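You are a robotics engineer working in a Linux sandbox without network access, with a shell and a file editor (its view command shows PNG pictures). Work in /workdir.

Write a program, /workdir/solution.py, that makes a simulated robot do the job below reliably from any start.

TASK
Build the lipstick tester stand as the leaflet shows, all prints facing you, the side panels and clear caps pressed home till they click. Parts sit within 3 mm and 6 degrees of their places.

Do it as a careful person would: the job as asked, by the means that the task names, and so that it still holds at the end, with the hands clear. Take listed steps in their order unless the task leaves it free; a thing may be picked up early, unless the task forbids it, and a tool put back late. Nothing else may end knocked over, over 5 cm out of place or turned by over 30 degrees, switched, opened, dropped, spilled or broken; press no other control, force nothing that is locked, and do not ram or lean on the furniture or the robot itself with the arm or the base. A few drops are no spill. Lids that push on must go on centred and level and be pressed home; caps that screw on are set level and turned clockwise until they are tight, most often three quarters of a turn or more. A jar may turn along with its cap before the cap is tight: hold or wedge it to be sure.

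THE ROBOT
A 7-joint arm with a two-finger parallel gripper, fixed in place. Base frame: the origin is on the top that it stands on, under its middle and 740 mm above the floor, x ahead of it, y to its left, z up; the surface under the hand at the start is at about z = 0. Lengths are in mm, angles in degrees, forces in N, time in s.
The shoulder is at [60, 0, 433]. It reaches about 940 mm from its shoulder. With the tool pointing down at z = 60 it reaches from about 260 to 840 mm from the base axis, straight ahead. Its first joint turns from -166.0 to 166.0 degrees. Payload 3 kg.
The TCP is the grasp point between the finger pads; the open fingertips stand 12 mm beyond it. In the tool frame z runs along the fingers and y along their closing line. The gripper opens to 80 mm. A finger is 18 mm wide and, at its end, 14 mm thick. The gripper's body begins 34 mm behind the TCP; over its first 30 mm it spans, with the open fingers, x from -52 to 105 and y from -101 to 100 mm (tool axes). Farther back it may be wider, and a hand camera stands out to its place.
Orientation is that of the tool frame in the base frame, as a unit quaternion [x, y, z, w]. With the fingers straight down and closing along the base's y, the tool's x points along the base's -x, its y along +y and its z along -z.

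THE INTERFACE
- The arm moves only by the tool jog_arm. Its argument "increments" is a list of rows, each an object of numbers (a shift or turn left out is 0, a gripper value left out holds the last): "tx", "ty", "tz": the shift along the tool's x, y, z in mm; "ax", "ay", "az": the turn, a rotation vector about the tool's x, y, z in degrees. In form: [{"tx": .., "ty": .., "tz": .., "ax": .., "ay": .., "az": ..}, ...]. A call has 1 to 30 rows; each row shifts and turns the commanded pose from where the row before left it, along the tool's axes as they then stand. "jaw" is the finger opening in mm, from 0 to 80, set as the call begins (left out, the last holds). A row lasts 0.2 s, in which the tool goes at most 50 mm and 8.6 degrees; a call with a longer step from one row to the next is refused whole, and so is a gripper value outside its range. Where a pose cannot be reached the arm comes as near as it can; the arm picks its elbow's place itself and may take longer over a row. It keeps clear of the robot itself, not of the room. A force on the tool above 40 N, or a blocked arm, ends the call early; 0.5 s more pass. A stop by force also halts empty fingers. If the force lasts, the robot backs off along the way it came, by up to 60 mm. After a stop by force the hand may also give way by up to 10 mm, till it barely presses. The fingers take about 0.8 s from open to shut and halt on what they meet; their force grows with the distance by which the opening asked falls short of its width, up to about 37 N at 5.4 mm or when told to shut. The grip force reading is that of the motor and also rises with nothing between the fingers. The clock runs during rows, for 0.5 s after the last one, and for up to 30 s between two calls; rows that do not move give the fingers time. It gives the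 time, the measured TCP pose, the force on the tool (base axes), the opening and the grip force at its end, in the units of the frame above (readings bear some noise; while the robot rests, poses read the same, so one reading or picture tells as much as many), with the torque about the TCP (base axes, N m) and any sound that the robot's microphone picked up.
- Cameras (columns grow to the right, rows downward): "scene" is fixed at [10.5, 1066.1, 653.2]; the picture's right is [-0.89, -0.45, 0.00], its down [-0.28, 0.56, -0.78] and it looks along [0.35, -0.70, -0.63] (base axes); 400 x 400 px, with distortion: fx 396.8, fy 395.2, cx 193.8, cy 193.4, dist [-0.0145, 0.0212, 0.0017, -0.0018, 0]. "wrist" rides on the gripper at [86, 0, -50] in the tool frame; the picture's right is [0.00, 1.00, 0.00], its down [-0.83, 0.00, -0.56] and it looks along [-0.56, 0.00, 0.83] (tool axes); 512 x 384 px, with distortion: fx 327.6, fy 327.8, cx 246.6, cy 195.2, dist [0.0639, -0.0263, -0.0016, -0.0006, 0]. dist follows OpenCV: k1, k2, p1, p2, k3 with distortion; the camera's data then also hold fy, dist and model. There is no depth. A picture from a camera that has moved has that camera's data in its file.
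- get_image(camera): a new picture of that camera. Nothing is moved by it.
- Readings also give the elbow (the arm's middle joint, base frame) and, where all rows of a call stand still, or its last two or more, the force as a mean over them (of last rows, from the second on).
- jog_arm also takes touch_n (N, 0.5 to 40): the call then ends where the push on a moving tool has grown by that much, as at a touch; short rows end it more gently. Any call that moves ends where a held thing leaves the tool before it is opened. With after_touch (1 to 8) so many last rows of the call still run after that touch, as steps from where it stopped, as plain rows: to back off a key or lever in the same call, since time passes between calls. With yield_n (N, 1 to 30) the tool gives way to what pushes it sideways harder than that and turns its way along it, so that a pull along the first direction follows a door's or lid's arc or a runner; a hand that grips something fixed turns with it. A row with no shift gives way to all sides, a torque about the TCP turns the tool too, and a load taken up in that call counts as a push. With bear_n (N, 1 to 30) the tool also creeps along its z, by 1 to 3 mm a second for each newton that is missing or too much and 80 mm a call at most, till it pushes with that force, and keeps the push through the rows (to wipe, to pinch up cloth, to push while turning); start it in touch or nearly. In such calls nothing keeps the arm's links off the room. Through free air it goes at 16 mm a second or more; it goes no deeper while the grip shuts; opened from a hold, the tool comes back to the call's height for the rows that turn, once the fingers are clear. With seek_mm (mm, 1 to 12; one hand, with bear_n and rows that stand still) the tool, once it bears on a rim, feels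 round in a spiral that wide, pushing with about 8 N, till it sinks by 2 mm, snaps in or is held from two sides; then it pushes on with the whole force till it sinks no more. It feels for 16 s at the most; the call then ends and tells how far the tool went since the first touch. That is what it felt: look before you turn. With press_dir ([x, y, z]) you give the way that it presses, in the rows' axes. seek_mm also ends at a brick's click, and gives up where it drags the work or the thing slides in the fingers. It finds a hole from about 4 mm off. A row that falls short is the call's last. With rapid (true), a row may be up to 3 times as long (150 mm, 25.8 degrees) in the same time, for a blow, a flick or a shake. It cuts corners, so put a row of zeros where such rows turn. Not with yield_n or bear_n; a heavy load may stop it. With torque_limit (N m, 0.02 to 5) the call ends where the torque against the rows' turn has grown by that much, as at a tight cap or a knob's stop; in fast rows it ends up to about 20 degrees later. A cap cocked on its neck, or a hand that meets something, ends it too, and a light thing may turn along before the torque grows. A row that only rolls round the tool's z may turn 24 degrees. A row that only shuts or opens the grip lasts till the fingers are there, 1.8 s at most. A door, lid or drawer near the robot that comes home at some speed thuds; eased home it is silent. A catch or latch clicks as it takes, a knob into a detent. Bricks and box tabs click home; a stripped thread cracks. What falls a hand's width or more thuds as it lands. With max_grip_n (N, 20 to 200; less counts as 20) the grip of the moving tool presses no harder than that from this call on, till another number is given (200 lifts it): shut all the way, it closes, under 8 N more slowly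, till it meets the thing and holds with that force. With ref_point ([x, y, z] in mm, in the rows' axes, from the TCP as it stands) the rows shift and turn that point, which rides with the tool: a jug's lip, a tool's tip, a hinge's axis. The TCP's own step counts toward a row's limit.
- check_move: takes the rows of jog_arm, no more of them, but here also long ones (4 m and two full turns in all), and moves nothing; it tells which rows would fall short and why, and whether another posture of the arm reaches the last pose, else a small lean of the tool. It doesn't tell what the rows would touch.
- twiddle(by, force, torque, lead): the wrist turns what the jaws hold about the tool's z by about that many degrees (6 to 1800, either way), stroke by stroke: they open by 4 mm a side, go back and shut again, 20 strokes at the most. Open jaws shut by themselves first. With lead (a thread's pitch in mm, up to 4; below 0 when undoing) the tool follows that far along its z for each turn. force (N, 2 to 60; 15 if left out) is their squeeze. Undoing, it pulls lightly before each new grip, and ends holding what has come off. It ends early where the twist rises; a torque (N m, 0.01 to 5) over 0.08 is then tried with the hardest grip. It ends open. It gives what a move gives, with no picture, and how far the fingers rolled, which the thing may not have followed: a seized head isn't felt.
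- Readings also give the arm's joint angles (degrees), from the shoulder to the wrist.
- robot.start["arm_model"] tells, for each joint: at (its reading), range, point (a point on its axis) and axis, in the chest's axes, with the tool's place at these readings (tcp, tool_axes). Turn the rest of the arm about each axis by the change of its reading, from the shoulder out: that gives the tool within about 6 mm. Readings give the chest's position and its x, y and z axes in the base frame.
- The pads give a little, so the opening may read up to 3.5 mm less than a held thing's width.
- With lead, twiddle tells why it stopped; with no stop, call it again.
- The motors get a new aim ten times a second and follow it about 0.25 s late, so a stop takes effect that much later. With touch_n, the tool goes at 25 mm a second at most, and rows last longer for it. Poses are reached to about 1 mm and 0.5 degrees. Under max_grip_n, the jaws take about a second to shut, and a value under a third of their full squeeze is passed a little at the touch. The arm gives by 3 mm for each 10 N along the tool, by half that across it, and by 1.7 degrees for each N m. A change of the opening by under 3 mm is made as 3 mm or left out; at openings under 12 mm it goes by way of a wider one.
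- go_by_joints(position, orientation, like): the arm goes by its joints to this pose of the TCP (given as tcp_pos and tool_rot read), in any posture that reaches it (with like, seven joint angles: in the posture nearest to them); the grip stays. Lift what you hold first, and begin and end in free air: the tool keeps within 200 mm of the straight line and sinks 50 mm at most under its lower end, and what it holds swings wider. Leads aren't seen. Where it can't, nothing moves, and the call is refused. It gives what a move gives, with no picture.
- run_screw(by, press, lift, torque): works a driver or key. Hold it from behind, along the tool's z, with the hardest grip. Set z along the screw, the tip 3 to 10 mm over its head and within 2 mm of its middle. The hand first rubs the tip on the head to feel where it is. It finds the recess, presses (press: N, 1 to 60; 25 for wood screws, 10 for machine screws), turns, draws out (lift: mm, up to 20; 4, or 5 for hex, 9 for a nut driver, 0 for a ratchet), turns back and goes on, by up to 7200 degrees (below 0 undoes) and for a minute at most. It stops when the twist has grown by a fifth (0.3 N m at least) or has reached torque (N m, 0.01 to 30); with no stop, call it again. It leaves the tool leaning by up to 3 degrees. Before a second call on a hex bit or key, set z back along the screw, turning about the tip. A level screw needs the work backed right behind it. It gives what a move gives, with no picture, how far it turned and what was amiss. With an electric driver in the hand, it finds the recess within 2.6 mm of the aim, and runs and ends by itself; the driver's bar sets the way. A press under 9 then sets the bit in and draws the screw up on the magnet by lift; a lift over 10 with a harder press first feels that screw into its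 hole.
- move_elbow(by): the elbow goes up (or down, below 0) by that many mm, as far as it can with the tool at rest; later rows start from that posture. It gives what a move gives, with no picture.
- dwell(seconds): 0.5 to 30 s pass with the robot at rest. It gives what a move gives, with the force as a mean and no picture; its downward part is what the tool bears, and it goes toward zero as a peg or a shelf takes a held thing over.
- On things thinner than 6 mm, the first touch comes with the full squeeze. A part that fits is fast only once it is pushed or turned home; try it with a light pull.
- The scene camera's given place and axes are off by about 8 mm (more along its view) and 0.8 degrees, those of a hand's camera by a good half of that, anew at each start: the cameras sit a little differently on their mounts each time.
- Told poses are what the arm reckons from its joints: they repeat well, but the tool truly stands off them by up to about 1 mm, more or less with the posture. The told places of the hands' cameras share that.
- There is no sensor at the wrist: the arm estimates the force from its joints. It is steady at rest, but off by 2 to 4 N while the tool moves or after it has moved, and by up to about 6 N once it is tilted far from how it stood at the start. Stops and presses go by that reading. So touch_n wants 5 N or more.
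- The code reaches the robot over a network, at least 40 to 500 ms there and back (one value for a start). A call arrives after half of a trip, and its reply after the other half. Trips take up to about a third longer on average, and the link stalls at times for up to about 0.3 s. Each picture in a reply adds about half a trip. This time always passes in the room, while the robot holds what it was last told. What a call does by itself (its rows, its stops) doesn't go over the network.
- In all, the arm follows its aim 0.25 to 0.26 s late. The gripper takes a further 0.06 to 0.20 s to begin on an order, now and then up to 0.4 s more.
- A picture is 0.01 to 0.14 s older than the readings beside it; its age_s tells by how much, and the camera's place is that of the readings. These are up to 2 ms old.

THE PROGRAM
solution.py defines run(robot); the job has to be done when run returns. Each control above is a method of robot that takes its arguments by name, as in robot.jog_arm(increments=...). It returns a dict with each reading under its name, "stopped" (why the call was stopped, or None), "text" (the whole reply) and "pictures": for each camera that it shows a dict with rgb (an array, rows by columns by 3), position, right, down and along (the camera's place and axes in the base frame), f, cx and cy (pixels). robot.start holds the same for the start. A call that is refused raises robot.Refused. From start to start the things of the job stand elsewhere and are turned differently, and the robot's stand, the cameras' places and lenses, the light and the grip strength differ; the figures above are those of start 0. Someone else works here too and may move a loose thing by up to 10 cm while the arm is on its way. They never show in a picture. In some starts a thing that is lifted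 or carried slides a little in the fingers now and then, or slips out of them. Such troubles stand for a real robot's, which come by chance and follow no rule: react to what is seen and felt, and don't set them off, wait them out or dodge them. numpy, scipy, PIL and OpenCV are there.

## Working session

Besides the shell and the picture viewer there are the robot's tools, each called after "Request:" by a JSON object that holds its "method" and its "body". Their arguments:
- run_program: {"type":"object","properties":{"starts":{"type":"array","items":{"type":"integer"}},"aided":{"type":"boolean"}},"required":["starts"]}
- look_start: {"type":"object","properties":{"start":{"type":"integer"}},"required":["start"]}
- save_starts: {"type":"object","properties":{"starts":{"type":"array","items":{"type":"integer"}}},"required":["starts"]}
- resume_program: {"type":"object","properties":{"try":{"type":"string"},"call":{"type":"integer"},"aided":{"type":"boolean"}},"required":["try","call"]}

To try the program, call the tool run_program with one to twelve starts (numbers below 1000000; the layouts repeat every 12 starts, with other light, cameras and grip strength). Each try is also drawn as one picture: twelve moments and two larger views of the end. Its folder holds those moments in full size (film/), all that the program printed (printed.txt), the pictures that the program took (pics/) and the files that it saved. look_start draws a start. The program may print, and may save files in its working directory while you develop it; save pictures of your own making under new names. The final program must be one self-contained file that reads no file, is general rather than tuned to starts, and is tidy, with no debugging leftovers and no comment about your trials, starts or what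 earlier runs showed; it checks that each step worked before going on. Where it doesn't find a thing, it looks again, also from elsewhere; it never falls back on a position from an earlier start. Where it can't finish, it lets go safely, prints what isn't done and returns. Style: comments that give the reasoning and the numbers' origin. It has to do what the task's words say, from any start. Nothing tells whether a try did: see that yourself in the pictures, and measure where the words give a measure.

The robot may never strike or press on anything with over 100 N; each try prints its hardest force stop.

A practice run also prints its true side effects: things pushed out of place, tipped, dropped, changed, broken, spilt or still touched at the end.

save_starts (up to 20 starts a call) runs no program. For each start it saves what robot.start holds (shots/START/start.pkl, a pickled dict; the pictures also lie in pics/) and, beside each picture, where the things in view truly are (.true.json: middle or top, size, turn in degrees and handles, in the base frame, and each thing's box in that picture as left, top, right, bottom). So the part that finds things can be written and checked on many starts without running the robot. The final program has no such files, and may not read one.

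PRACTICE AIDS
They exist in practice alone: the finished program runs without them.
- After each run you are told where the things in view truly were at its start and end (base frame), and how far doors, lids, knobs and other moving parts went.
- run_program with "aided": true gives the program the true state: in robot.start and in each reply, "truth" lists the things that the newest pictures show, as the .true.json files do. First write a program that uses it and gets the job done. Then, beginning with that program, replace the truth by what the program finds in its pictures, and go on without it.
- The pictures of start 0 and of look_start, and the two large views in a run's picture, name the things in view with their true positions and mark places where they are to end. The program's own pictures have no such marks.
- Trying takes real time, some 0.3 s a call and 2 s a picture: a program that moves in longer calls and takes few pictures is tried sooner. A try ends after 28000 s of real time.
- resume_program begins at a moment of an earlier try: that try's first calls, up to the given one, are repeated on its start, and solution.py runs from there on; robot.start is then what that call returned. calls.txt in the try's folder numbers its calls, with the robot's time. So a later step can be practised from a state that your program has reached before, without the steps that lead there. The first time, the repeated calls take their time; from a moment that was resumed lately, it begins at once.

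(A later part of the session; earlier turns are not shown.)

```bash
cd /workdir && cat src/b_arm.py src/c_plan.py
```

```text
# ---------------------------------------------------------------- kinematics

class Kinematics:
    """The arm as robot.start describes it. Joint angles are in degrees, and
    every method takes a stack of them, to weigh many candidates at once."""

    def __init__(self, start):
        model = start['arm_model']
        chest = shift(*start['chest position'])
        self.at = np.array(model['at'])
        self.low, self.high = np.array(model['range']).T
        self.points = apply(chest, model['point'])
        self.axes = unit(np.array(model['axis']))
        tool_axes = Rotation.from_matrix(np.array(model['tool_axes']).T).as_matrix()
        self.tool = chest @ rigid(tool_axes, model['tcp'])
        self.shoulder = self.points[0]

    def forward(self, q):
        """The tool's poses, and a point and the direction of each joint's axis."""
        R, t = np.tile(np.eye(3), (len(q), 1, 1)), np.zeros((len(q), 3))
        points, axes = [], []
        for point, axis, change in zip(self.points, self.axes, np.radians(q - self.at).T):
            points.append(R @ point + t)
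            axes.append(R @ axis)
            K, change = np.cross(np.eye(3), axis), change[:, None, None]
            R = R @ (np.eye(3) + np.sin(change) * K + (1 - np.cos(change)) * (K @ K))
            t = points[-1] - R @ point
        T = np.tile(np.eye(4), (len(q), 1, 1))
        T[:, :3, :3], T[:, :3, 3] = R, t
        return T @ self.tool, np.stack(points, 1), np.stack(axes, 1)

    def solve(self, goals, q, rounds=30):
        """Damped least squares from the postures q. The spare freedom keeps
        the elbow up and the joints off their limits. Gives q and if it fits."""
        q = np.array(np.broadcast_to(q, (len(goals), 7)))
        for k in range(rounds + 1):
            T, points, axes = self.forward(q)
            spin = Rotation.from_matrix(goals[:, :3, :3] @ T[:, :3, :3].transpose(0, 2, 1))
            miss = np.hstack([(goals - T)[:, :3, 3] / 300, spin.as_rotvec()])
            if k == rounds:
                return q, norm(miss) < 0.002
            J = np.concatenate([np.cross(axes, T[:, None, :3, 3] - points) / 300, axes], 2)
            pull = np.maximum(self.low + 15 - q, 0) - np.maximum(q - self.high + 15, 0)
            weight = (pull != 0) * 1.0
            pull[:, 2], weight[:, 2] = -q[:, 2], 0.1
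            weight *= 0.03 * 0.7 ** k if k < rounds - 5 else 0
            damping = 1e-5 + 0.1 * np.sum(miss ** 2, 1)
            normal = J @ J.transpose(0, 2, 1) + (weight + damping[:, None])[:, None] * np.eye(7)
            want = J @ miss[..., None] + (weight * np.radians(pull))[..., None]
            step = np.degrees(np.linalg.solve(normal, want)[..., 0])
            step *= np.minimum(1, 30 / (np.abs(step).max(1) + 1e-9))[:, None]
            q = np.clip(q + step, self.low + 0.5, self.high - 0.5)

    def postures(self, goals):
        """The easiest posture for each goal and its strain, infinite if there
        is none. Wrist bent either way and straight are tried in turn."""
        best, strain = np.zeros((len(goals), 7)), np.full(len(goals), np.inf)
        wrists = goals[:, :3, 3] - 207 * goals[:, :3, 2] - self.shoulder
        within = norm(wrists) < 808  # the links from the shoulder to there add up to this
        for swing, bend in ((0, 0), (-25, 70), (25, -70), (0, 140), (0, -140)):
            todo = np.nonzero((strain > 3) & within)[0]
            if not len(todo):
                break
            q = np.tile([0.0, 25, swing, 115, bend, 40, 0], (len(todo), 1))
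            q[:, 0] = heading(wrists[todo].T) - swing
            rest = inv(self.forward(q)[0]) @ goals[todo]
            roll = np.degrees(np.arctan2(rest[:, 1, 0] - rest[:, 0, 1], rest[:, 0, 0] + rest[:, 1, 1]))
            lowest = (self.low[6] + self.high[6]) / 2 - 180
            q[:, 6] = (roll - lowest) % 360 + lowest
            q, fits = self.solve(goals[todo], q)
            new = np.where(fits, self.strain(q), np.inf)
            better = new < strain[todo]
            best[todo[better]], strain[todo[better]] = q[better], new[better]
        return best, strain

    def strain(self, q):
        """Grows near a joint's limit, with a swung elbow and with a straight one."""
        spare = np.minimum(q - self.low, self.high - q)
        spare[:, 3] = np.minimum(spare[:, 3], 0.6 * np.abs(q[:, 3] - 27))
        return np.sum(np.maximum(1 - spare / 15, 0) ** 2, 1) * 8 + np.abs(q[:, 2]) / 25 + (q[:, 4] / 100) ** 2


# -------------------------------------------------------------------- motion

class Trouble(Exception):
    """A step did not work out; the caller looks again and tries anew."""


class NoWay(Trouble):
    """There is no room for a move, which therefore was not begun."""


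class Lost(Trouble):
    """A thing is not where it should be; `places` are where to look for it."""

    def __init__(self, thing, *places):
        super().__init__(f'the {thing.kind} is gone')
        self.thing, self.places = thing, places or [thing.middle()]


class Arm:
    """Moves the tool, keeping clear of `things`."""

    def __init__(self, robot):
        self.robot = robot
        self.kin = Kinematics(robot.start)
        self.things = [Thing('mount', shift(), 4), Thing('pole', shift(-150, 180)),
                       Thing('column', shift(*self.kin.shoulder[:2]), 10)]
        self.held = self.hold = None  # the thing in the fingers, and its pose in the tool frame
        self.grip = 0.0  # the opening with which it was taken
        self.random = np.random.default_rng(0)
        self.clicked = False  # set by a click, cleared by whoever listens for one
        self.take(robot.start)
        self.aim = self.pose

    def take(self, reply):
        """Note a reply's readings, and raise the alarm if the fingers have shut on nothing."""
        self.reply = reply
        self.pose = rigid(Rotation.from_quat(reply['tool_rot']).as_matrix(), reply['tcp_pos'])
        self.q = np.array(reply['joint angles'])
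        self.width = reply['width']
        self.clicked |= any(sound in str(reply.get('heard')) for sound in ('snap', 'click'))
        if self.held and (self.width < 0.4 * self.grip or 'left the tool' in str(reply['stopped'])):
            thing, self.held, self.aim = self.held, None, self.pose
            raise Lost(thing, self.pose[:3, 3])
        return reply

    def obstacles(self, but=()):
        return [t for t in self.things if t is not self.held and t not in but]

    def hand_room(self, poses, opening, but=(), enough=30.0):
        """Room around the hand. The fingertips may come right down to the table."""
        body, tips = apply(poses, HAND), apply(poses, fingers(opening))
        room = room_around(np.hstack([body, tips]), self.obstacles(but), enough)
        room = np.minimum(room, 2 * body[..., 2].min(1))
        return np.where(tips[..., 2].min(1) < 0, -1, room)

    def link_room(self, q):
        """Room around the forearm and wrist, as balls 62 mm in radius (they
        bulge by 75 mm along the sixth axis), and between hand and upper arm."""
        T, joints, axes = self.kin.forward(q)
        elbow, wrist, flange = joints[:, 3], joints[:, 5], joints[:, 6]
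        balls = [elbow + (wrist - elbow) * s for s in np.linspace(0, 1, 7)]
        balls += [wrist + 75 * axes[:, 5], wrist + 65 * axes[:, 5] + (elbow - wrist) / 4]
        balls = np.stack(balls + [flange - back * T[:, :3, 2] for back in (60, 107, 135)], 1)
        outer = [t for t in self.obstacles() if t.kind != 'column']
        room = np.minimum(room_around(balls, outer, 100.0), balls[..., 2].min(1)) - 62
        upper = np.stack([joints[:, 1] + (elbow - joints[:, 1]) * s for s in (0.2, 0.5, 0.8)], 1)
        gaps = norm(apply(T, HAND[::12])[:, :, None] - upper[:, None])
        return np.minimum(room, gaps.min((1, 2)) - 85)

    def path_room(self, q):
        """Room at each posture of a free move, for the load too."""
        poses = self.kin.forward(q)[0]
        points = [HAND[::2], fingers(self.width)[::2]]
        if self.held:
            points.append(apply(self.hold, self.held.skin(12)))
        points = apply(poses, np.vstack(points))
        room = np.minimum(room_around(points, self.obstacles()), points[..., 2].min(1))
        return np.minimum(room, self.link_room(q))

    def jog(self, goals, step=30.0, still=0, **options):
        """Go through the poses in straight lines, then stand for `still` rows."""
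        rows, here = [], self.aim
        for goal in np.reshape(goals, (-1, 4, 4)):
            way = untwist(inv(here) @ goal)
            count = int(np.ceil(max(norm(way[:3]) / step, norm(way[3:]) / 7, 1e-6)))
            stops = [twist(way * k / count) for k in range(count + 1)]
            rows += [untwist(inv(a) @ b) for a, b in zip(stops, stops[1:])]
            here = goal
        rows += [np.zeros(6)] * still
        rows = [dict(zip(('tx', 'ty', 'tz', 'ax', 'ay', 'az'), map(float, row))) for row in rows]
        for first in range(0, len(rows), 30):
            if self.take(self.robot.jog_arm(increments=rows[first:first + 30], **options))['stopped']:
                break
        feeling = self.reply['stopped'] or 'bear_n' in options or 'yield_n' in options
        self.aim = self.pose if feeling or not self.is_at(here, 2.5) else here
        return self.reply

    def is_at(self, goal, within):
        miss = untwist(inv(self.pose) @ goal)
        return norm(miss[:3]) < within and norm(miss[3:]) < within

    def line(self, goal, step=30.0, **options):
        """Go straight to a pose. After a press the robot's own aim lies deeper
        than the tool, by an untold amount, which a second try makes up."""
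        for _ in range(2):
            if self.jog(goal, step, **options)['stopped']:
                break
            if self.is_at(goal, 2.5):
                return
        raise Trouble(f"a move fell short ({self.reply['stopped']})")

    def jaws(self, opening, still=1, **options):
        return self.jog(self.aim, still=still, jaw=float(opening), **options)

    def swing(self, q, longest=50.0):
        """Go to the posture q by the joints. Over a long leg the robot may
        choose a way of its own, so no joint turns by more than `longest`."""
        for stop in np.linspace(self.q, q, int(np.abs(q - self.q).max() / longest) + 2)[1:]:
            goal = self.kin.forward(stop[None])[0][0]
            try:
                self.take(self.robot.go_by_joints(
                    position=goal[:3, 3].tolist(), like=stop.tolist(),
                    orientation=Rotation.from_matrix(goal[:3, :3]).as_quat().tolist()))
            except self.robot.Refused as refusal:
                if longest < 10:
                    raise Trouble(f'a move was refused ({refusal})') from None
                self.swing(stop, longest / 2)
            self.aim = self.pose
            if self.reply['stopped'] or not self.is_at(goal, 6):
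                raise Trouble(f"a move fell short ({self.reply['stopped']})")

    def column(self, pose, q):
        """Heights straight above a pose that the arm can rise to, with their postures."""
        heights = np.array([0, 20, 45, 75, 110, 150, 200, 260.0])
        above, fits = self.kin.solve(np.array([raised(pose, h) for h in heights]), q, 14)
        above[0], fits[0] = q, True
        room = self.path_room(above)
        fits[1:] &= (room[1:] >= min(room[0], 10) - 3) & (np.abs(np.diff(above, axis=0)).max(1) < 35)
        good = np.logical_and.accumulate(fits) & (room > 10)
        return heights[good], above[good]

    def is_free(self, a, b, room_a, room_b):
        """If the joints can go straight from a to b, with 20 mm of room except
        near tighter ends, and within what go_by_joints allows the tool."""
        q = np.linspace(a, b, int(np.abs(b - a).max() / 2.5) + 5)
        tcp = self.kin.forward(q)[0][:, :3, 3]
        if (tcp[:, 2].min() < min(tcp[0, 2], tcp[-1, 2]) - 35
                or norm(tcp - np.linspace(tcp[0], tcp[-1], len(q))).max() > 150):
            return False
        need = np.minimum(20, np.minimum(room_a - 2 + 0.2 * norm(tcp - tcp[0]),
                                         room_b - 2 + 0.2 * norm(tcp - tcp[-1])))
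        return all((self.path_room(q[k::4]) >= need[k::4]).all() for k in (2, 0, 1, 3))

    def detours(self, q, other):
        """Random roomy postures: some a little above q, some on the way from
        it to a high posture in which the tool is over all on the table."""
        pose = self.kin.forward(q[None])[0][0]
        steps = self.random.normal([0, 0, 90, 0, 0, 0], [70, 70, 50, 8, 8, 8], (30, 6))
        steps[:8, 2:] = 5, 0, 0, 0  # level ones lead out from under something
        close, fits = self.kin.solve(np.array([shift(*s[:3]) @ pose @ twist(s * [0, 0, 0, 1, 1, 1])
                                               for s in steps]), q, 14)
        between = q + (other - q) * self.random.uniform(-0.1, 0.5, (15, 1))
        high = np.array([[b[0] + b[2], -10, 0, 130, 0, 60, b[6] + b[4]] for b in between])
        far = between + (high - between) * self.random.uniform(0.2, 1, (15, 1))
        vias = np.clip(np.vstack([close[fits], far]), self.kin.low + 3, self.kin.high - 3)
        return vias[self.path_room(vias) > 20.5]

    def route(self, goal, q_goal, tries=3):
        """A free way: straight up, across by the joints, and straight down.
        Low ways come first, so that a load has least far to fall. It is the
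        shortest path through a few postures, each leg tested only when needed."""
        lifts, first = self.column(self.pose, self.q)
        drops, last = self.column(goal, q_goal)
        nodes = np.vstack([first, last, self.detours(self.q, q_goal), self.detours(q_goal, self.q)])
        room, z = self.path_room(nodes), self.kin.forward(nodes)[0][:, 2, 3]
        queue, done = [(lift, i, (i,)) for i, lift in enumerate(lifts)], set()
        for _ in range(6000):
            if not queue:
                break
            cost, i, path = heapq.heappop(queue)
            if i < 0:
                return lifts[path[0]], nodes[list(path[1:])]
            j = path[max(len(path) - 2, 0)]
            if i in done or (j != i and not self.is_free(nodes[j], nodes[i], room[j], room[i])):
                continue
            done.add(i)
            if 0 <= i - len(first) < len(last):
                heapq.heappush(queue, (cost + drops[i - len(first)], -1, path))
            for k in set(range(len(first), len(nodes))) - done:
                leg = 150 + np.abs(nodes[k] - nodes[i]).max() + 0.3 * (z[i] + z[k])
                heapq.heappush(queue, (cost + leg, k, path + (k,)))
        if not tries:
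            raise NoWay('there is no free way')
        return self.route(goal, q_goal, tries - 1)

    def travel(self, goal, q_goal=None):
        """Go to a pose in free air."""
        if q_goal is None:
            q, strain = self.kin.postures(goal[None])
            if not np.isfinite(strain[0]):
                raise NoWay('a pose is out of reach')
            q_goal = q[0]
        near = np.abs(q_goal - self.q).max() < 25
        if near:
            room = self.path_room(np.linspace(self.q, q_goal, 8))
            near = room.min() > min(room[0], room[-1], 14) - 1
        if not near:
            lift, stops = self.route(goal, q_goal)
            if lift:
                self.line(raised(self.pose, lift))
            for q in stops:
                self.swing(q)
        self.line(goal)


# ------------------------------------------------------------------ grasping

# pose: of the tool in the part's frame; width: of the part there; cost: 0 for the best hold.
Grasp = namedtuple('Grasp', 'pose width cost')
# Where the tool is to be, the arm's posture at the start of its last straight
# stretch, that start, and the finger opening that fits in there.
Stance = namedtuple('Stance', 'cost pose q start opening')
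NO_STANCE = Stance(np.inf, None, None, None, None)


def tip_depth(lean):
    """How far the lowest corner of a leaning finger (18 mm wide) is under the TCP."""
    return 12.7 * abs(np.cos(np.radians(lean))) + 9 * abs(np.sin(np.radians(lean)))


def round_grasps(thing):
    """Side grasps; a lean of 0 is from the part's top. Those near 45 degrees
    suit a part both lying and standing, so they can turn it upright."""
    radius = thing.solids[0].half[0]
    for lean in (0, 10, -10, 20, -20, 30, -30, 38, -38, 45, -45):
        if thing.kind in SHADES:  # by the sleeve, since the palm must clear the tip
            height, width = 37 + tip_depth(lean), 16
        else:
            height, width = thing.height - 14, 2 * radius
        yield Grasp(shift(z=height) @ hand_down(0, lean), width, (lean / 25) ** 2)
    for lean in (45, 50, 70, 90, -90, -110, -135):
        back = max(0, tip_depth(90 - lean) + 1 - radius) * np.sign(lean)  # tips off the table
        height = {'cap': 28, 'pot': 34}.get(thing.kind, 31) if abs(lean) < 60 else 22
        yield Grasp(shift(-back, 0, height) @ hand_down(0, lean), 2 * radius, 1 + (abs(lean) - 45) / 45)
    if thing.kind in SHADES:  # with the very fingertips, for the last millimetres of the arm's reach
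        yield Grasp(shift(-8, 0, 51) @ hand_down(0, 43), 16, 8)
    if thing.kind == 'cap':  # by its ends, to fetch it from beside something
        for lean in (0, 25, -25):
            yield Grasp(shift(radius - 1 - tip_depth(lean), 0, 22) @ turn('y', -90) @ hand_down(0, lean)
                        @ turn('y', -lean) @ turn('z', 90) @ turn('y', lean), 44, 3)


def flat_grasps(thing):
    """Grasps across the part's thickness, from above."""
    for side in (1, -1):
        for lean in (0, 10, -10, 20, -20, 30, -30):
            cost = (lean / 20) ** 2
            if thing.kind == 'panel':  # on the tall half, but near the middle
                yield Grasp(shift(0, 9, 56 + abs(lean) / 7) @ hand_down(90 * side, lean), 6, cost)
            elif thing.kind == 'card':  # off the middle, so that the camera sees down one edge
                if lean <= 0:
                    yield Grasp(shift(-28 * side, 0, 182 - lean / 6) @ hand_down(90 - 90 * side, lean), 3, cost)
            elif abs(lean) <= 20:
                for along, tips in ((0, 2), (27, 2), (-27, 2), (0, 9)):  # a shallow hold lifts the palm
                    yield Grasp(shift(along, 0, tip_depth(lean) + tips) @ hand_down(90 - 90 * side, lean),
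                                34, cost + abs(along) / 12 + (tips - 2) / 3)


def grasps_for(thing):
    return list(round_grasps(thing) if thing.round else flat_grasps(thing))


def lying(point, yaw, thing):
    """The pose of a round part on its side, its top towards `yaw`."""
    return (shift(point[0], point[1], thing.solids[0].half[0]) @ turn('z', yaw) @ turn('y', 90)
            @ shift(z=-thing.height / 2))


class Planner:
    """Chooses grasps that have room and can be reached at both ends of a move."""

    def __init__(self, arm, scout):
        self.arm, self.scout = arm, scout

    def stances(self, thing, poses, grasps, rise=None, but=()):
        """For each pose of the thing and each grasp, the best stance. To pick,
        the tool comes along its axis; to set down, from `rise` mm above."""
        index, tools = [], []
        for i, pose in enumerate(poses):
            spins = [0] if not thing.round else range(0, 360, 15) if abs(pose[2, 2]) > 0.7 else [0, 180]
            spun = pose @ np.array([turn('z', spin) for spin in spins])
            for j, grasp in enumerate(grasps):
                steep = [T for T in spun @ grasp.pose if T[2, 2] < -0.6 and abs(T[2, 1]) < 0.3]
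                tools += steep
                index += [(i, j)] * len(steep)
        best = [[NO_STANCE] * len(grasps) for _ in poses]
        if not tools:
            return best
        index, tools = np.array(index), np.array(tools)
        starts = shift(z=rise) @ tools if rise else tools @ shift(z=-55)
        widths = np.array([grasps[j].width for j in index[:, 1]])
        cost, opening = np.full(len(tools), np.inf), widths + 0.0
        for gap, penalty in ((12, 0), (6, 1.5)):  # the fingers open less where it is tight
            for width in set(widths):
                todo = np.nonzero((widths == width) & (cost > penalty))[0]
                room = np.full(len(todo), 12.0)
                for path in (tools, (tools + starts) / 2, starts, raised(tools, 25)):
                    live = room > 1
                    if live.any():
                        room[live] = np.minimum(room[live], self.arm.hand_room(
                            path[todo[live]], max(width + gap, 14), (thing, *but), 12.0))
                new = np.where(room > 1, ((12 - room) / 3.5) ** 2 + penalty, np.inf)
                opening[todo[new < cost[todo]]] = max(width + gap, 14)
                cost[todo] = np.minimum(cost[todo], new)
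        live = np.nonzero(np.isfinite(cost))[0]
        if len(live):
            kin = self.arm.kin
            q, strain = kin.postures(tools[live])
            q_start, fits = kin.solve(starts[live], q, 14)
            fits &= np.isfinite(strain) & (np.abs(q_start - q).max(1) < 40)
            fits &= np.minimum(self.arm.link_room(q), self.arm.link_room(q_start)) > 8
            total = cost[live] + (strain + kin.strain(q_start)) / 2
            for k in np.nonzero(fits)[0]:
                n = live[k]
                i, j = index[n]
                if total[k] < best[i][j].cost:
                    best[i][j] = Stance(total[k], tools[n], q_start[k], starts[n], opening[n])
        return best

    def ease(self, thing, but):
        """The cost of the best way to pick a thing up, were the things `but` gone."""
        grasps = grasps_for(thing)
        return min(g.cost + s.cost for g, s in zip(grasps, self.stances(thing, [thing.pose], grasps, but=but)[0]))

    def spots(self, thing):
        """Free places on the table in front of the stand, the roomiest first."""
        grid = apply(self.scout.plinth.pose, [(x, y, 12) for x in range(-260, 181, 40) for y in range(-390, -119, 30)])
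        reach = norm(grid[:, :2] - self.arm.kin.shoulder[:2])
        grid = grid[(reach > 330) & (reach < 640) & (self.scout.inland(grid) > 90)]  # it might roll
        room = room_around(grid[:, None], self.arm.obstacles([thing]), 130.0)
        chosen = []
        for k in np.argsort(-room):
            if room[k] > 22 + thing.height / 2 and all(norm(grid[k] - c) > 70 for c in chosen):
                chosen.append(grid[k])
        return chosen[:5]

    def plan(self, thing, seat, rise, but, limit):
        """The grasp, the stance to pick in, and where to set the thing down: its
        seat or, if that costs over `limit`, a place from where it is better to take."""
        grasps = grasps_for(thing)
        own = np.array([g.cost for g in grasps])
        picks = self.stances(thing, [thing.pose], grasps)[0]
        taking = own + [s.cost for s in picks]
        seating = np.array([s.cost for s in self.stances(thing, [seat], grasps, rise, but)[0]])
        j = np.argmin(taking + seating)
        cost, choice = taking[j] + seating[j] if limit > 0 else np.inf, (grasps[j], picks[j], seat)
        if cost > limit and thing.round:
            spots = self.spots(thing)
            rests = [shift(*spot[:2]) for spot in spots]
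            rests += [lying(spot, yaw, thing) for spot in spots for yaw in range(0, 360, 30)]
            if rests and np.isfinite(taking).any() and np.isfinite(seating).any():
                now, then = (np.nonzero(np.isfinite(c))[0] for c in (taking, seating))
                resting = self.stances(thing, rests, [grasps[k] for k in now], 35)
                again = self.stances(thing, rests, [grasps[k] for k in then])
                for rest, down, up in zip(rests, resting, again):
                    first = taking[now] + [s.cost for s in down]
                    second = own[then] + seating[then] + [s.cost for s in up]
                    total = 0.5 * first.min() + second.min() + 3
                    if total < cost:
                        j = now[first.argmin()]
                        cost, choice = total, (grasps[j], picks[j], rest)
        if not np.isfinite(cost):
            raise NoWay(f'no grasp of the {thing.kind} has room')
        return choice
```

```bash
cd /workdir && cat src/d_eyes.py
```

```text
# ------------------------------------------------------------------ pictures

# Colours relative to the table's wood, which cancels the camera's cast: mean
# and spread of lightness, warmth and pinkness (see View.tones), measured on
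# the parts. A second row is the same stuff in shade or at a glancing angle.
COLOURS = {
    'wood': [(.2, -.04, -.01, .16, .06, .028), (-.25, .07, -.005, .35, .06, .028)],
    'black': [(-1.1, -.23, .02, .3, .05, .025), (-1.2, 0, .02, .4, .12, .04)],
    'white': [(.38, -.29, -.01, .17, .05, .025), (.08, -.23, 0, .2, .04, .02)],
    'grey': [(-.15, -.31, .02, .32, .04, .02)],
    'clear': [(-.03, -.25, -.055, .17, .05, .018), (-.1, -.15, -.04, .2, .05, .018)],
    'pink': [(-.1, -.15, .1, .27, .06, .03)],
    'gold': [(-.55, .72, -.13, .25, .14, .06), (-.5, .5, -.05, .2, .12, .05)],
    'maroon': [(-.8, .06, .72, .3, .08, .16), (-.77, .17, .36, .3, .06, .15)],
    'teal': [(-.3, -.21, -.23, .28, .08, .05)],
    'violet': [(-.75, -.17, .34, .27, .08, .11), (-.66, -.48, .68, .27, .11, .12)],
    'cocoa': [(-.95, .27, .1, .24, .09, .06)],
    'sand': [(-.06, .05, .045, .2, .05, .02), (-.49, .17, .055, .22, .06, .022)],
    'ruby': [(-.75, .34, .6, .25, .08, .2), (-.6, .26, 1.02, .25, .08, .14)],
    'coral': [(-.52, .54, .27, .28, .13, .05)],
    'peony': [(-.42, -.03, .48, .25, .07, .1), (-.1, -.18, .59, .25, .06, .07)],
}


def frame_of(picture):
    axes = np.array([picture['right'], picture['down'], picture['along']]).T
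    return rigid(Rotation.from_matrix(axes).as_matrix(), picture['position'])


class Camera:
    """What is known of the hand camera."""

    def __init__(self, picture, tool):
        self.in_tool = inv(tool) @ frame_of(picture)
        self.slant = np.eye(4)  # how it truly sits, from where it is told to
        self.wood = None  # the table's colour as it sees it


class View:
    """A picture of the hand camera, freed of its distortion."""

    def __init__(self, picture, camera, opening):
        self.camera, self.told = camera, frame_of(picture)
        self.focal = np.array([picture['f'], picture['fy']])
        self.centre = np.array([picture['cx'], picture['cy']])
        K = np.vstack([np.c_[np.diag(self.focal), self.centre], [0, 0, 1]])
        size = picture['rgb'].shape[1::-1]
        x, y = cv2.initUndistortRectifyMap(K, np.array(picture['dist']), None, K, size, cv2.CV_32F)
        self.rgb = cv2.remap(picture['rgb'].astype(np.float32), x, y, cv2.INTER_CUBIC).clip(0, 255)
        hidden = ((x < 1) | (y < 1) | (x > size[0] - 2) | (y > size[1] - 2)).astype(np.uint8)
        for finger in np.split(fingers(opening), 2):
            for part in (finger[finger[:, 2] > -15], finger[finger[:, 2] < -7]):
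                self.paint(hidden, apply(self.told @ inv(camera.in_tool), part))
        self.clear = 1 - cv2.dilate(hidden, np.ones((7, 7))).astype(np.float32)

    def pose(self):
        return self.told @ self.camera.slant

    def eye(self):
        return self.pose()[:3, 3]

    def project(self, points):
        local = apply(inv(self.pose()), points)
        return local[..., :2] / np.maximum(local[..., 2:], 1e-3) * self.focal + self.centre

    def rays(self, pixels):
        flat = (pixels - self.centre) / self.focal
        return unit(np.concatenate([flat, np.ones_like(flat[..., :1])], -1)) @ self.pose()[:3, :3].T

    def paint(self, mask, points):
        """Mark the pixels that a convex body covers."""
        points = points[apply(inv(self.pose()), points)[:, 2] > 20]
        if len(points):
            cv2.fillConvexPoly(mask, cv2.convexHull(self.project(points).round().astype(np.int32)), 1)

    def uncovered(self, things):
        """1 where neither the fingers nor any of the things fill the picture."""
        mask = np.zeros(self.clear.shape, np.uint8)
        for thing in things:
            for solid in thing.solids:
                self.paint(mask, apply(thing.pose, solid.skin(50)))
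        return self.clear * (1 - cv2.dilate(mask, np.ones((5, 5))))

    @cached_property
    def tones(self):
        """Lightness, warmth and pinkness, as logarithms. Warmth runs from white to the wood's hue."""
        smooth = cv2.GaussianBlur(self.rgb, None, 0.7)
        rgb = smooth / self.camera.wood + 0.06
        r, g, b = np.log(rgb).transpose(2, 0, 1)
        r = np.where(smooth[..., 0] > 245, np.maximum(r, g + 0.55 * (g - b)), r)  # red is first to saturate
        return np.log(rgb.mean(2)), 0.5 * (r - g) + 0.87 * (g - b), 0.87 * (r - g) - 0.5 * (g - b)

    @cached_property
    def likeness(self):
        """For each colour, how well each pixel suits it beside the one that suits best."""
        tones = self.tones
        density = {name: sum(np.exp(-0.5 * sum(((t - m) / s) ** 2 for t, m, s in zip(tones, row, row[3:])))
                             / (row[3] * row[4] * row[5]) for row in rows) for name, rows in COLOURS.items()}
        best = np.max([*density.values(), 2 * density['wood']], axis=0) + 1
        likeness = {name: d / best for name, d in density.items()}
        likeness['hole'] = np.clip((cv2.blur(tones[0], (41, 41)) - tones[0]) / 0.3, 0, 1)
        return likeness


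def sample(image, pixels):
    """An image's values at any array of pixel positions; zero outside it."""
    flat = pixels.reshape(-1, 2).clip(-9, 9999).astype(np.float32)
    rows = np.resize(flat, (len(flat) // 1000 + 1, 1000, 2))  # remap wants a picture-sized map
    values = cv2.remap(image, rows, None, cv2.INTER_LINEAR)
    return values.reshape(-1, *image.shape[2:])[:len(flat)].reshape(pixels.shape[:-1] + image.shape[2:])


def wood_colour(views):
    """The median of the pixels that have a hue which wood can have under any cast."""
    rgb = np.vstack([v.rgb[::4, ::4].reshape(-1, 3) for v in views]) + 1
    r, g, b = np.log(rgb).T
    return np.median(rgb[(abs(r - g - 0.19) < 0.12) & (abs(g - b - 0.35) < 0.17) & (rgb[:, 1] > 70)], axis=0)


# ------------------------------------------------------------------- fitting

def outline(thing, view, others):
    """Points of the thing, in its own frame, at which the picture should show
    an edge; with their pixels, the outward normals there and the colour inside."""
    eye = view.eye()
    step = np.clip(norm(thing.middle() - eye) / 70, 1.5, 5)
    edges = [s.edges(apply(inv(thing.pose), eye), step) for s in thing.coloured]
    points, tangents = (np.vstack(a) for a in zip(*edges))
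    colours = np.repeat([s.colour for s in thing.coloured], [len(p) for p, _ in edges])
    pixels = view.project(apply(thing.pose, points))
    along = view.project(apply(thing.pose, points + 0.1 * tangents)) - pixels
    normals = unit(along)[:, ::-1] * [1, -1]
    distance = norm(apply(thing.pose, points) - eye)
    names, own = np.array([s.colour for s in thing.looks]), []
    good = (sample(view.clear, pixels) > 0.99) & (norm(along) * distance > 0.2 * 0.1 * view.focal[0])
    for side in (-1, 1):
        depth, solid = thing.hit(eye, view.rays(pixels + side * 0.6 * normals))
        seen = np.where(np.isfinite(depth), names[solid], '')
        own.append(seen == colours)
        good &= (depth > distance - 6) & (seen != 'any')
    good &= own[0] != own[1]
    for other in others:
        if good.any() and other is not thing:
            good[good] = other.hit(eye, view.rays(pixels[good]))[0] > distance[good] - 1
    normals *= np.where(own[0], 1, -1)[:, None]
    return points[good], pixels[good], normals[good], colours[good]


def find_edges(view, pixels, normals, colours, reach):
    """Along each normal, the offset to the likeliest edge, and the trust in it
    (0 to 1). An edge is a peak of the colour's slope, best with the right
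    colour inside and another outside, and within about `reach` pixels."""
    steps = np.arange(-2 * reach - 3, 2 * reach + 3.1, 0.5)
    spots = pixels[:, None] + steps[:, None] * normals[:, None]
    rgb = sample(view.rgb, spots) / view.camera.wood
    slope = gaussian_filter1d(rgb, 1.4, axis=1, order=1)
    slope = norm(slope - 0.7 * slope.mean(2, keepdims=True))  # shadows change lightness more than hue
    own = np.zeros(slope.shape)
    for colour in set(colours):
        own[colours == colour] = sample(view.likeness[colour], spots[colours == colour])
    own = gaussian_filter1d(own, 1.5, axis=1)
    before, here, after = slope[:, 3:-5], slope[:, 4:-4], slope[:, 5:-3]
    trust = (here >= before) * (here > after) * here / (here + 0.01) * sample(view.clear, spots[:, 4:-4])
    trust *= 0.15 + 0.85 * np.maximum(own[:, :-8] - own[:, 8:], 0)
    offsets = steps[4:-4] + 0.25 * (before - after) / np.minimum(before - 2 * here + after, -1e-9)
    best = np.arange(len(pixels)), np.argmax(trust * np.exp(-0.5 * (steps[4:-4] / reach) ** 2), axis=1)
    return offsets[best] * (trust[best] > 0), trust[best]


def fit(thing, views, others, leeway, axes=np.eye(3), reaches=(8, 5, 3, 2, 1.5), slant_leeway=np.zeros(6)):
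    """Move the thing till its outline lies on the pictures' edges. `leeway` is
    how far it may be off along and about the `axes`, and `slant_leeway` the same
    for the camera on its mount. Gives the share of the outline that was found."""
    camera, start, slant = views[0].camera, thing.pose, views[0].camera.slant
    frame = rigid(axes, thing.middle())
    leeway = np.r_[leeway, slant_leeway]
    free = np.eye(12)[leeway > 0] * leeway

    def put(x):
        thing.pose = frame @ twist((x @ free)[:6]) @ inv(frame) @ start
        camera.slant = slant @ twist((x @ free)[6:])

    def misses(x):
        put(x)
        return np.concatenate([np.sum((view.project(apply(thing.pose, points)) - edges) * normals, 1)
                               for view, points, edges, normals, _ in found])

    x = np.zeros(len(free))
    for reach in reaches:
        found = []
        for view in views:
            points, pixels, normals, colours = outline(thing, view, others)
            if len(points):
                offsets, trust = find_edges(view, pixels, normals, colours, reach)
                found.append((view, points, pixels + offsets[:, None] * normals, normals, trust))
        if not found:
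            return 0.0
        trust, miss = np.concatenate([f[4] for f in found]), misses(x)
        J = np.array([misses(x + 0.01 * e) - miss for e in np.eye(len(x))]).T * 100
        step = np.zeros(len(x))
        for _ in range(6):  # Cauchy weights let stray edges count for little
            weights = trust / (1 + (2.5 * (miss + J @ step) / reach) ** 2)
            step = -np.linalg.solve(J.T @ (J * weights[:, None]) + np.eye(len(x)), J.T @ (weights * miss) + x)
        x += step
        miss = misses(x)
    return np.sum(trust * np.exp(-0.5 * miss ** 2)) / (len(trust) + 10)


def cap_facing(cap, view, others):
    """Evidence that a cap's top is where its pose says, and not its mouth.
    Each layer of its plastic cools the wood behind it, so the warmth along its
    axis is compared with a count of the walls and the lid that each ray crosses."""
    eye, z = apply(inv(cap.pose), view.eye()), np.arange(-20, 64, 0.5)
    points = apply(cap.pose, z[:, None, None] * Z + np.linspace(-5, 5, 9)[:, None] * unit(np.cross(eye, Z)))
    pixels = view.project(points)
    warmth = np.median(sample(view.tones[1], pixels), axis=1)  # the median drops highlights
    slope = np.abs(z - eye[2]) / norm(eye[:2])
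    used = (np.abs(z - 21.9) < 23.5 + 10.3 * slope) & (sample(view.clear, pixels[:, 4]) > 0.99)
    for other in others:
        used &= other.hit(view.eye(), view.rays(pixels[:, 4]))[0] > norm(points[:, 4] - view.eye())
    if used.sum() < 40:
        return 0.0

    def misfit(height):
        walls = sum(np.abs(height + side * slope - 20.7) < 20.7 for side in (-9.4, 9.4))
        lid, body = (np.abs(height - middle) < half + 10.3 * slope for middle, half in ((42.6, 1.2), (21.9, 21.9)))
        layers = gaussian_filter1d(walls + 0.5 * lid + 0.75 * body, norm(eye) / 150)[used]
        miss = warmth[used] - np.polyval(np.polyfit(layers, warmth[used], 1), layers)
        return np.mean(np.minimum(np.abs(miss), 0.05) ** 2)

    right, wrong = (min(misfit(height + d) for d in np.linspace(-1, 1, 5)) for height in (z, 43.8 - z))
    return np.log(wrong / right) * min(1, (unit(eye - 22 * Z)[2] / 0.6) ** 2)  # steep views can mislead


def bar_facing(bar, view, others):
    """Evidence that a bar's three colour swatches are on its front. Their hue
    differs from the bar's by 0.18 or more; a bare side varies by under 0.05."""
    side = unit(apply(inv(bar.pose), view.eye()))[1]
    points = apply(bar.pose, [[(x + d, 17 * np.sign(side), 9) for d in (-27, -8, 0, 8, 27)] for x in (-55, 0, 55)])
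    pixels = view.project(points)
    hues = sample(np.dstack(view.tones[1:]), pixels)
    seen = sample(view.clear, pixels) > 0.99
    for other in others:
        seen &= other.hit(view.eye(), view.rays(pixels))[0] > norm(points - view.eye())
    contrast = norm(hues[:, 1:4].mean(1) - hues[:, ::4].mean(1))[seen.all(1)]
    if abs(side) < 0.3 or len(contrast) < 2:
        return 0.0
    return -np.sign(side) * (2.0 if np.median(contrast) > 0.1 else -0.6)


def panel_facing(panel, view, others):
    """Evidence that a panel's tall end is where its pose says: the colour that this explains."""
    right, wrong = Matcher('panel', [view], []).score(np.array([panel.pose, flipped(panel)]))
    return (right - wrong) / 400


def flipped(thing):
    """The pose that fills the same room the other way round."""
    return thing.pose @ (shift(z=thing.height) @ turn('x', 180) if thing.round else turn('z', 180))


# ----------------------------------------------------------------- searching

class Matcher:
    """Rates poses of a kind of thing by how much of its colours they explain."""

    def __init__(self, kind, views, known):
        self.thing = Thing(kind, shift())
        solids = self.thing.coloured
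        step = max(8, np.sqrt(sum(np.prod(np.sort(s.half)[1:]) for s in solids) / 8))
        parts = []
        for solid in solids:
            points, areas = solid.patches(step)
            bare = np.min([s.distance(points + 0.05 * unit(areas)) for s in self.thing.looks], axis=0) > 0
            bare &= norm(areas) > 5
            parts.append((points[bare], areas[bare], [solid.colour] * bare.sum()))
        self.points, self.areas, self.colours = (np.concatenate(a) for a in zip(*parts))
        self.views = views
        self.masks = [view.uncovered(known) for view in views]
        self.evidence = [{c: (view.likeness[c] - 0.35) * mask for c in set(self.colours)}
                         for view, mask in zip(views, self.masks)]

    def score(self, poses):
        """The area, in mm2 as the cameras see it, that has the right colour, less that which hasn't."""
        total = np.zeros(len(poses))
        for view, evidence in zip(self.views, self.evidence):
            shown = np.maximum(unit(apply(inv(poses), view.eye()[None])[:, 0] - self.points.mean(0)) @ self.areas.T, 0)
            pixels = view.project(apply(poses, self.points))
            for colour, image in evidence.items():
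                mine = self.colours == colour
                total += np.sum(shown[:, mine] * sample(image, pixels[:, mine]), 1)
        return total

    def guesses(self, rests, count, random):
        """Rest poses, turned at random and slid along the table till a patch lies on a pixel of its colour."""
        guesses = []
        for view, evidence in zip(self.views, self.evidence):
            for colour, image in evidence.items():
                pixels = np.argwhere(image > 0.2)[:, ::-1]
                if len(pixels):
                    n = count // (len(self.views) * len(evidence))
                    rays = view.rays(random.choice(pixels, n) + 0.0)
                    poses = twists(random.uniform(-180, 180, (n, 1)) * np.eye(6)[5]) @ random.choice(rests, n)
                    patch = apply(poses, random.choice(self.points[self.colours == colour], (n, 1)))[:, 0]
                    seen = view.eye() + rays * ((patch[:, 2] - view.eye()[2]) / rays[:, 2])[:, None]
                    poses[:, :3, 3] += seen - patch
                    guesses.append(poses[rays[:, 2] < -0.3])
        return np.concatenate(guesses + [np.zeros((0, 4, 4))])

    def climb(self, poses, leeway, random, rounds=10, tries=30):
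        """Improve each pose by random steps, ever smaller, about the thing's middle."""
        for k in range(rounds):
            steps = random.normal(size=(len(poses), tries, 6)) * leeway * 0.75 ** k
            steps[:, 0] = 0
            middles = apply(poses, Z[None] * self.thing.height / 2)
            moves = twists(steps.reshape(-1, 6)).reshape(len(poses), tries, 4, 4)
            moves[..., :3, 3] += middles - (moves[..., :3, :3] @ middles[..., None])[..., 0]
            trials = moves @ poses[:, None]
            scores = self.score(trials.reshape(-1, 4, 4)).reshape(len(poses), tries)
            poses = trials[np.arange(len(poses)), scores.argmax(1)]
        return poses, scores.max(1)

    def distinct(self, poses, scores, count):
        """The best poses, leaving out those that are much like a better one."""
        size = self.thing.solids[0].half * (not self.thing.round)
        ends = apply(poses, [size * (X + Y), -size * (X + Y) + self.thing.height * Z])
        free, chosen = scores > 0, []
        while free.any() and len(chosen) < count:
            chosen.append(np.argmax(np.where(free, scores, -1)))
            free &= norm(ends - ends[chosen[-1]]).max(1) > 18 + size.max() / 4
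        return poses[chosen], scores[chosen]
```

```bash
cd /workdir && cat src/e_scout.py
```

```text
# ------------------------------------------------------------------- looking

SUPPORTS = ('plinth', 'tray', 'rack')
FACING = {'cap': cap_facing, 'white': bar_facing, 'grey': bar_facing, 'panel': panel_facing}
# The kit; big things come first, since what they cover is left out of later searches.
KIT = ('card', 'panel', 'panel', 'tray', 'white', 'grey', 'pot') + SHADES + ('cap',) * 6
FOUND = 0.16  # share of an outline: true ones get 0.25 to 0.75, chance fits about 0.1


class Scout:
    """Takes the pictures, and keeps the arm's list of things true."""

    def __init__(self, arm):
        self.arm, self.random = arm, arm.random
        self.camera = Camera(arm.robot.start['pictures']['wrist'], arm.pose)
        self.plinth = None
        self.table = np.zeros((0, 2), np.float32)  # the corners of the wood seen so far
        self.ghosts = []  # what was taken for a part, but wasn't there at a close look

    def snap(self):
        return View(self.arm.robot.get_image(camera='wrist')['pictures']['wrist'], self.camera, self.arm.width)

    def look(self, target, distance, tilts=(0, 25), sides=None, subject=None, unlike=()):
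        """Picture a point from about `distance`, tilted from the vertical within
        `tilts`, from one of the headings `sides`. Of many such places the easiest
        is taken that shows the subject and differs from the views `unlike`."""
        arm, draw = self.arm, self.random.uniform
        for slack in (0, 1, 2):
            count = 120
            side = draw(0, 360, count) if sides is None else self.random.choice(sides, count)
            side = side + draw(-15, 15, count) * (1 + slack)
            tilt = draw(tilts[0] - 8 * slack, tilts[1] + 8 * slack, count)
            roll, far = self.random.normal(0, 40 + 30 * slack, count), draw(1, 1.3 + 0.3 * slack, count)
            cameras = np.array([shift(*target) @ hand_down(s + 180, t) @ turn('z', r + 90) @ shift(z=-distance * f)
                                for s, t, r, f in zip(side, tilt, roll, far)])
            tools, eyes = cameras @ inv(self.camera.in_tool), cameras[:, :3, 3]
            q, cost = arm.kin.postures(tools)
            cost += 8 * (far - 1) + np.abs(q - arm.q).max(1) / 60
            for view in unlike:
                cost += 6 * np.exp(-(norm(eyes - view.eye()) / (0.6 * distance)) ** 2)
            best = [k for k in np.argsort(cost)[:30] if np.isfinite(cost[k])]
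            if best:
                best = [k for k, room in zip(best, arm.path_room(q[best])) if room > 20][:12]
            for k in sorted(best, key=lambda k: cost[k] + 15 * self.hidden(subject, eyes[k]))[:2]:
                try:
                    arm.travel(tools[k], q[k])
                except NoWay:
                    continue
                return self.snap()
        raise Trouble('there is no place to look from')

    def hidden(self, thing, eye):
        """The share of a thing that others hide from a point."""
        if thing is None:
            return 0.0
        points = apply(thing.pose, thing.skin(max(thing.solids[0].half) / 1.5))
        nearest = np.min([t.hit(eye, unit(points - eye))[0] for t in self.arm.obstacles([thing])], axis=0)
        return np.mean(nearest < norm(points - eye) - 2)

    def spread_table(self, views):
        """Add the wood in the views to the table's outline."""
        cells = np.stack(np.meshgrid(*[np.arange(-1100, 1100, 8.0)] * 2, [0]), -1)[:, :, 0]
        wood = np.max([sample(v.likeness['wood'] * v.clear, v.project(cells)) for v in views], axis=0) > 0.3
        wood = cv2.morphologyEx(wood.astype(np.uint8), cv2.MORPH_OPEN, np.ones((7, 7))) > 0
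        corners = np.vstack([self.table, cells[wood][:, :2].astype(np.float32)])
        self.table = cv2.convexHull(corners)[:, 0] if len(corners) else corners

    def inland(self, points):
        """How far points are inside the table's outline."""
        if len(self.table) < 3:
            return np.full(len(points), -np.inf)
        inward = unit(np.roll(self.table, -1, 0) - self.table)[:, ::-1] * [-1, 1]
        return np.min(points[:, :2] @ inward.T - np.sum(self.table * inward, 1), axis=1)

    def ground(self, points):
        """The height of whatever lies under each point."""
        heights = [t.height * (t.distance(points * (X + Y) + Z) < 0) for t in self.arm.things if t.kind in SUPPORTS]
        return np.max(heights + [np.zeros(len(points))], axis=0)

    def rests(self, kind, fallen):
        """The poses, but for place and heading, in which a thing may stand or have fallen."""
        thing = Thing(kind, shift())
        usual = {'leaflet': [turn('x', -25)], 'card': [shift(z=4)], 'panel': [shift(z=16)],  # in the rack
                 'cap': [lying((0, 0), 0, thing)] * 3 + [shift(), shift(z=5)]}  # or in a hole of the tray
        if not fallen:
            return np.array(usual.get(kind, [shift()]))
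        poses = [shift(), lying((0, 0), 0, thing)] if thing.round else [shift()]
        if kind in ('panel', 'card'):
            poses = [shift(z=min(thing.solids[0].half)) @ turn('y' if kind == 'panel' else 'x', a) for a in (90, -90)]
        levels = [0, 0] + [t.height for t in self.arm.things if t.kind in SUPPORTS]
        return np.array([raised(pose, level) for pose in poses for level in levels] + usual.get(kind, []))

    def leeway(self, thing):
        """The directions in which a loose thing's pose is open, and their axes."""
        if thing.kind in ('card', 'leaflet') and not thing.askew:  # they lean a little
            return np.array([4, 4, 0, 1.5, 0, 4]), turn('z', heading(thing.pose[:, 0]))[:3, :3]
        spins = not thing.round or abs(thing.pose[2, 2]) < 0.9
        return np.array([4, 4, 4, 6, 6, 6] if thing.askew else [4, 4, 0, 0, 0, 6 * spins]), np.eye(3)

    def refine(self, thing, views):
        return fit(thing, views, self.arm.obstacles(), *self.leeway(thing))

    def search(self, kind, views, rests, askew=False):
        """The likeliest thing of a kind that is not yet known, and the share of its outline."""
        known = [t for t in self.arm.obstacles() if t.kind not in ('unseen', 'goods', 'sign', 'easel')]
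        ghosts = [t for t in self.ghosts if t.kind == kind]
        matcher = Matcher(kind, views, [t for t in known if t.kind not in SUPPORTS] + ghosts)
        corners = matcher.thing.skin(1e3)

        def possible(poses):
            middles = apply(poses, Z[None] * matcher.thing.height / 2)[:, 0]
            good = (self.inland(middles) > -25) & (room_around(middles[:, None], known) > 1)
            if self.plinth:  # the kit's patch, and the 10 cm that a thing may be moved
                good &= (np.abs(apply(inv(self.plinth.pose), middles)[:, :2] - [-40, -90]) < [500, 420]).all(1)
            lowest = apply(poses, corners)[..., 2].min(1)
            return poses[good & (lowest > -4) & (lowest < self.ground(middles) + (75 if askew else 6))]

        poses = possible(matcher.guesses(rests, 20000 if askew else 5000, self.random))
        step = 4 + matcher.thing.solids[0].half.max() / 5
        for count in (40 if askew else 14, 6):
            if len(poses):
                poses = matcher.distinct(poses, matcher.score(poses), count)
            if len(poses):
                poses = possible(matcher.climb(poses, np.array([step, step, step * askew, 20 * askew, 20 * askew, 20]),
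                                               self.random))
        best, rating, share = None, 0, 0.0
        for pose in matcher.distinct(poses, matcher.score(poses), 4) if len(poses) else []:
            thing = Thing(kind, pose, 1.0)
            thing.askew = askew
            found = fit(thing, views, known, *self.leeway(thing), reaches=(5, 3, 2, 1.5))
            new = found ** 2 * matcher.score(thing.pose[None])[0]
            if new > rating:
                best, rating, share = thing, new, found
        return best, share

    def calibrate(self, plinth, views):
        """Fit the camera's seat on its mount (off by some 5 mm and half a degree) along with the plinth."""
        self.camera.slant = np.eye(4)
        return fit(plinth, views, self.arm.obstacles(), [10, 10, 0, 0, 0, 4], reaches=(10, 8, 6, 4, 3, 2, 1.5, 1.5),
                   slant_leeway=[5, 5, 5, 0.5, 0.5, 0.5])

    def find_plinth(self):
        """Look round from high up, beginning where the hand is."""
        first, views = heading(self.arm.pose[:3, 3]), []
        for swing in (0, 35, -35, 70, -70, 15, -15, 105, -105):
            views.append(self.look(apply(turn('z', first + swing), [540, 0, 0]), 470, (0, 15)))
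            self.camera.wood = wood_colour(views) if self.camera.wood is None else self.camera.wood
            self.spread_table(views[-1:])
            plinth, _ = self.search('plinth', views[-3:], self.rests('plinth', False))
            if plinth:
                closer = [self.look(plinth.middle(), 470, (0, 15), unlike=views[-1:])]
                plinth, _ = self.search('plinth', closer, self.rests('plinth', False))
            if plinth and self.calibrate(plinth, views[-1:] + closer) > 0.35:
                if plinth.pose[:2, 1] @ plinth.pose[:2, 3] < 0:  # its front is to the robot
                    plinth.pose = flipped(plinth)
                plinth.margin = 0.0
                return plinth, views[-1:] + closer
            self.camera.slant = np.eye(4)
        raise Trouble('the plinth is not to be seen')

    def overview(self, distance=460, jitter=0):
        """Pictures that cover the kit's patch, each part of it from two places or more."""
        places = np.array([(270, 40), (150, -280), (-110, -300), (-330, -240), (-320, 70), (-60, 90)])
        places = places + self.random.uniform(-jitter, jitter, places.shape)
        views = [self.look(apply(self.plinth.pose, [*place, 0]), distance) for place in places]
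        self.spread_table(views)
        return views

    def survey(self):
        """Find the plinth, calibrate the camera on it and find all else."""
        things, unseen = self.arm.things, Thing('unseen', shift(z=285))  # over the leaflet's top
        things.append(unseen)
        self.plinth, views = self.find_plinth()
        things.append(self.plinth)
        views += self.overview()
        self.calibrate(self.plinth, views)
        for kind in ('leaflet', 'card'):
            if not self.find(kind, views) and not self.find(kind, self.overview(jitter=90)):
                raise Trouble(f'the {kind} is not to be seen')
        stand = self.plinth.pose
        leaflet, card = (next(t for t in things if t.kind == kind) for kind in ('leaflet', 'card'))
        leaflet.margin = 4.0
        feet = [shift(*t.pose[:2, 3]) @ turn('z', heading(t.pose[:, 0])) for t in (leaflet, card)]
        # The table's left edge is square to the heading in which the wood ends soonest.
        turns = [stand @ turn('z', a) for a in range(165, 196)]
        ends = [((self.table - stand[:2, 3]) @ T[:2, 0]).max() for T in turns]
        things += [Thing('easel', feet[0], 5), Thing('rack', feet[1] @ shift(y=-107), 2),
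                   Thing('goods', turns[np.argmin(ends)] @ shift(min(ends) + 60)), Thing('sign', stand @ shift(490, 100))]
        unseen.pose = shift(z=105)  # over the panels in their rack
        close = []
        for side in heading(stand[:, 0]) + np.array([-90, 0, 180]):
            close.append(self.look(self.plinth.middle(), 280, (15, 30), [side], self.plinth))
        self.calibrate(self.plinth, views + close)
        views += close
        for attempt in range(3):
            for kind in dict.fromkeys(KIT):
                while self.missing(kind) and self.find(kind, views, fallen=attempt > 0):
                    pass
            if attempt == 2 or not any(self.missing(kind) for kind in KIT):
                break
            views = self.overview(360, 90)
        things.remove(unseen)

    def missing(self, kind):
        return KIT.count(kind) > sum(t.kind == kind for t in self.arm.things)

    def find(self, kind, views, fallen=False):
        """Add a thing of that kind to the list, if the views show one more."""
        thing, share = self.search(kind, views, self.rests(kind, fallen))
        if fallen and share < 0.4:
            spun = Rotation.random(300, random_state=self.random).as_matrix()
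            rests = np.array([rigid(R, (0, 0, z)) for R, z in zip(spun, self.random.uniform(0, 110, 300))])
            leaning, more = self.search(kind, views, rests, askew=True)
            if more > 1.3 * share:
                thing, share = leaning, more
        if share < FOUND:
            return None
        self.arm.things.append(thing)
        return thing

    def find_again(self, kind, places):
        """Look for a thing round the places where it was last, then all over the table."""
        for place in places:
            views = []
            for _ in range(3):
                views.append(self.look(place * (X + Y), 330, (10, 35), unlike=views))
            thing = self.find(kind, views, fallen=True)
            if thing:
                return thing
        for distance in (460, 360):
            thing = self.find(kind, self.overview(distance, 70), fallen=True)
            if thing:
                return thing
        self.ghosts = []
        raise Trouble(f'the {kind} is not to be seen')

    def inspect(self, thing):
        """Measure a loose thing from close by, and find out which way round it is. Gives the views."""
        distance = 170 + 0.9 * thing.solids[0].half.max() + 70 * (thing.kind == 'card')
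        tilts, sides = (15, 35), None
        asks = thing.kind in FACING and not thing.sure
        if thing.kind == 'card':
            sides = [heading(-thing.pose[:, 1])]
        elif thing.kind == 'panel' or asks:  # a panel shows its steps, a bar its print, a cap its ends
            axis = thing.pose[:3, {'panel': 0, 'cap': 2}.get(thing.kind, 1)]
            tilts = (42, 52) if thing.kind == 'cap' else (30, 42)
            sides = [heading(axis), heading(-axis)] if abs(axis[2]) < 0.8 else None
        views, before = [], thing.pose
        for _ in range(4):
            views.append(self.look(thing.middle(), distance, tilts, sides, thing, views))
            if self.refine(thing, views) < FOUND:
                thing.pose = before
                if len(views) > 1:
                    self.ghosts.append(thing)
                    raise Lost(thing)
                continue
            if asks:
                evidence = sum(FACING[thing.kind](thing, v, self.arm.obstacles([thing])) for v in views)
                if abs(evidence) < 0.9 and len(views) < 4:
                    continue
                if evidence < 0:
                    thing.pose = flipped(thing)
                    self.refine(thing, views)
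                thing.sure, asks = abs(evidence) > 0.5, False
            if len(views) > 2 * thing.askew:
                break
        thing.margin = 0.0
        for other in self.arm.obstacles([thing]):  # the hand will pass close to its neighbours
            if other.margin and other.kind in KIT and other.distance(thing.middle()) < 120:
                self.refresh(other, views)
        return views

    def refresh(self, thing, views):
        """Take a better pose from the views, if they show the thing well."""
        before = thing.pose
        if self.refine(thing, views) > 0.3 and norm(thing.pose[:3, 3] - before[:3, 3]) < 6:
            return True
        thing.pose = before
        return False

    def check_stand(self, subject=None):
        """Measure the plinth anew, since it is loose; the fitted parts go along. Gives the view."""
        plinth, views = self.plinth, []
        while len(views) < 3:
            front = heading(-plinth.pose[:, 1])
            target = (plinth.middle() + (subject or plinth).middle()) / 2
            views.append(self.look(target, 300, (15, 35), front + np.array([-30, 0, 30]), subject, views))
            if not self.refresh(plinth, views[-1:]):
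                fitted = [t for t in self.arm.things if t.seat or t is plinth]
                self.arm.things = [t for t in self.arm.things if t not in fitted]
                moved, share = self.search('plinth', views, self.rests('plinth', False))
                self.arm.things += fitted
                if share < 0.3:
                    continue
                plinth.pose = moved.pose if moved.pose[:2, 0] @ plinth.pose[:2, 0] > 0 else flipped(moved)
            for thing in self.arm.things:
                if thing.seat:
                    thing.pose = plinth.pose @ thing.seat.pose
            return views[-1]
        raise Trouble('the plinth is not to be seen')
```

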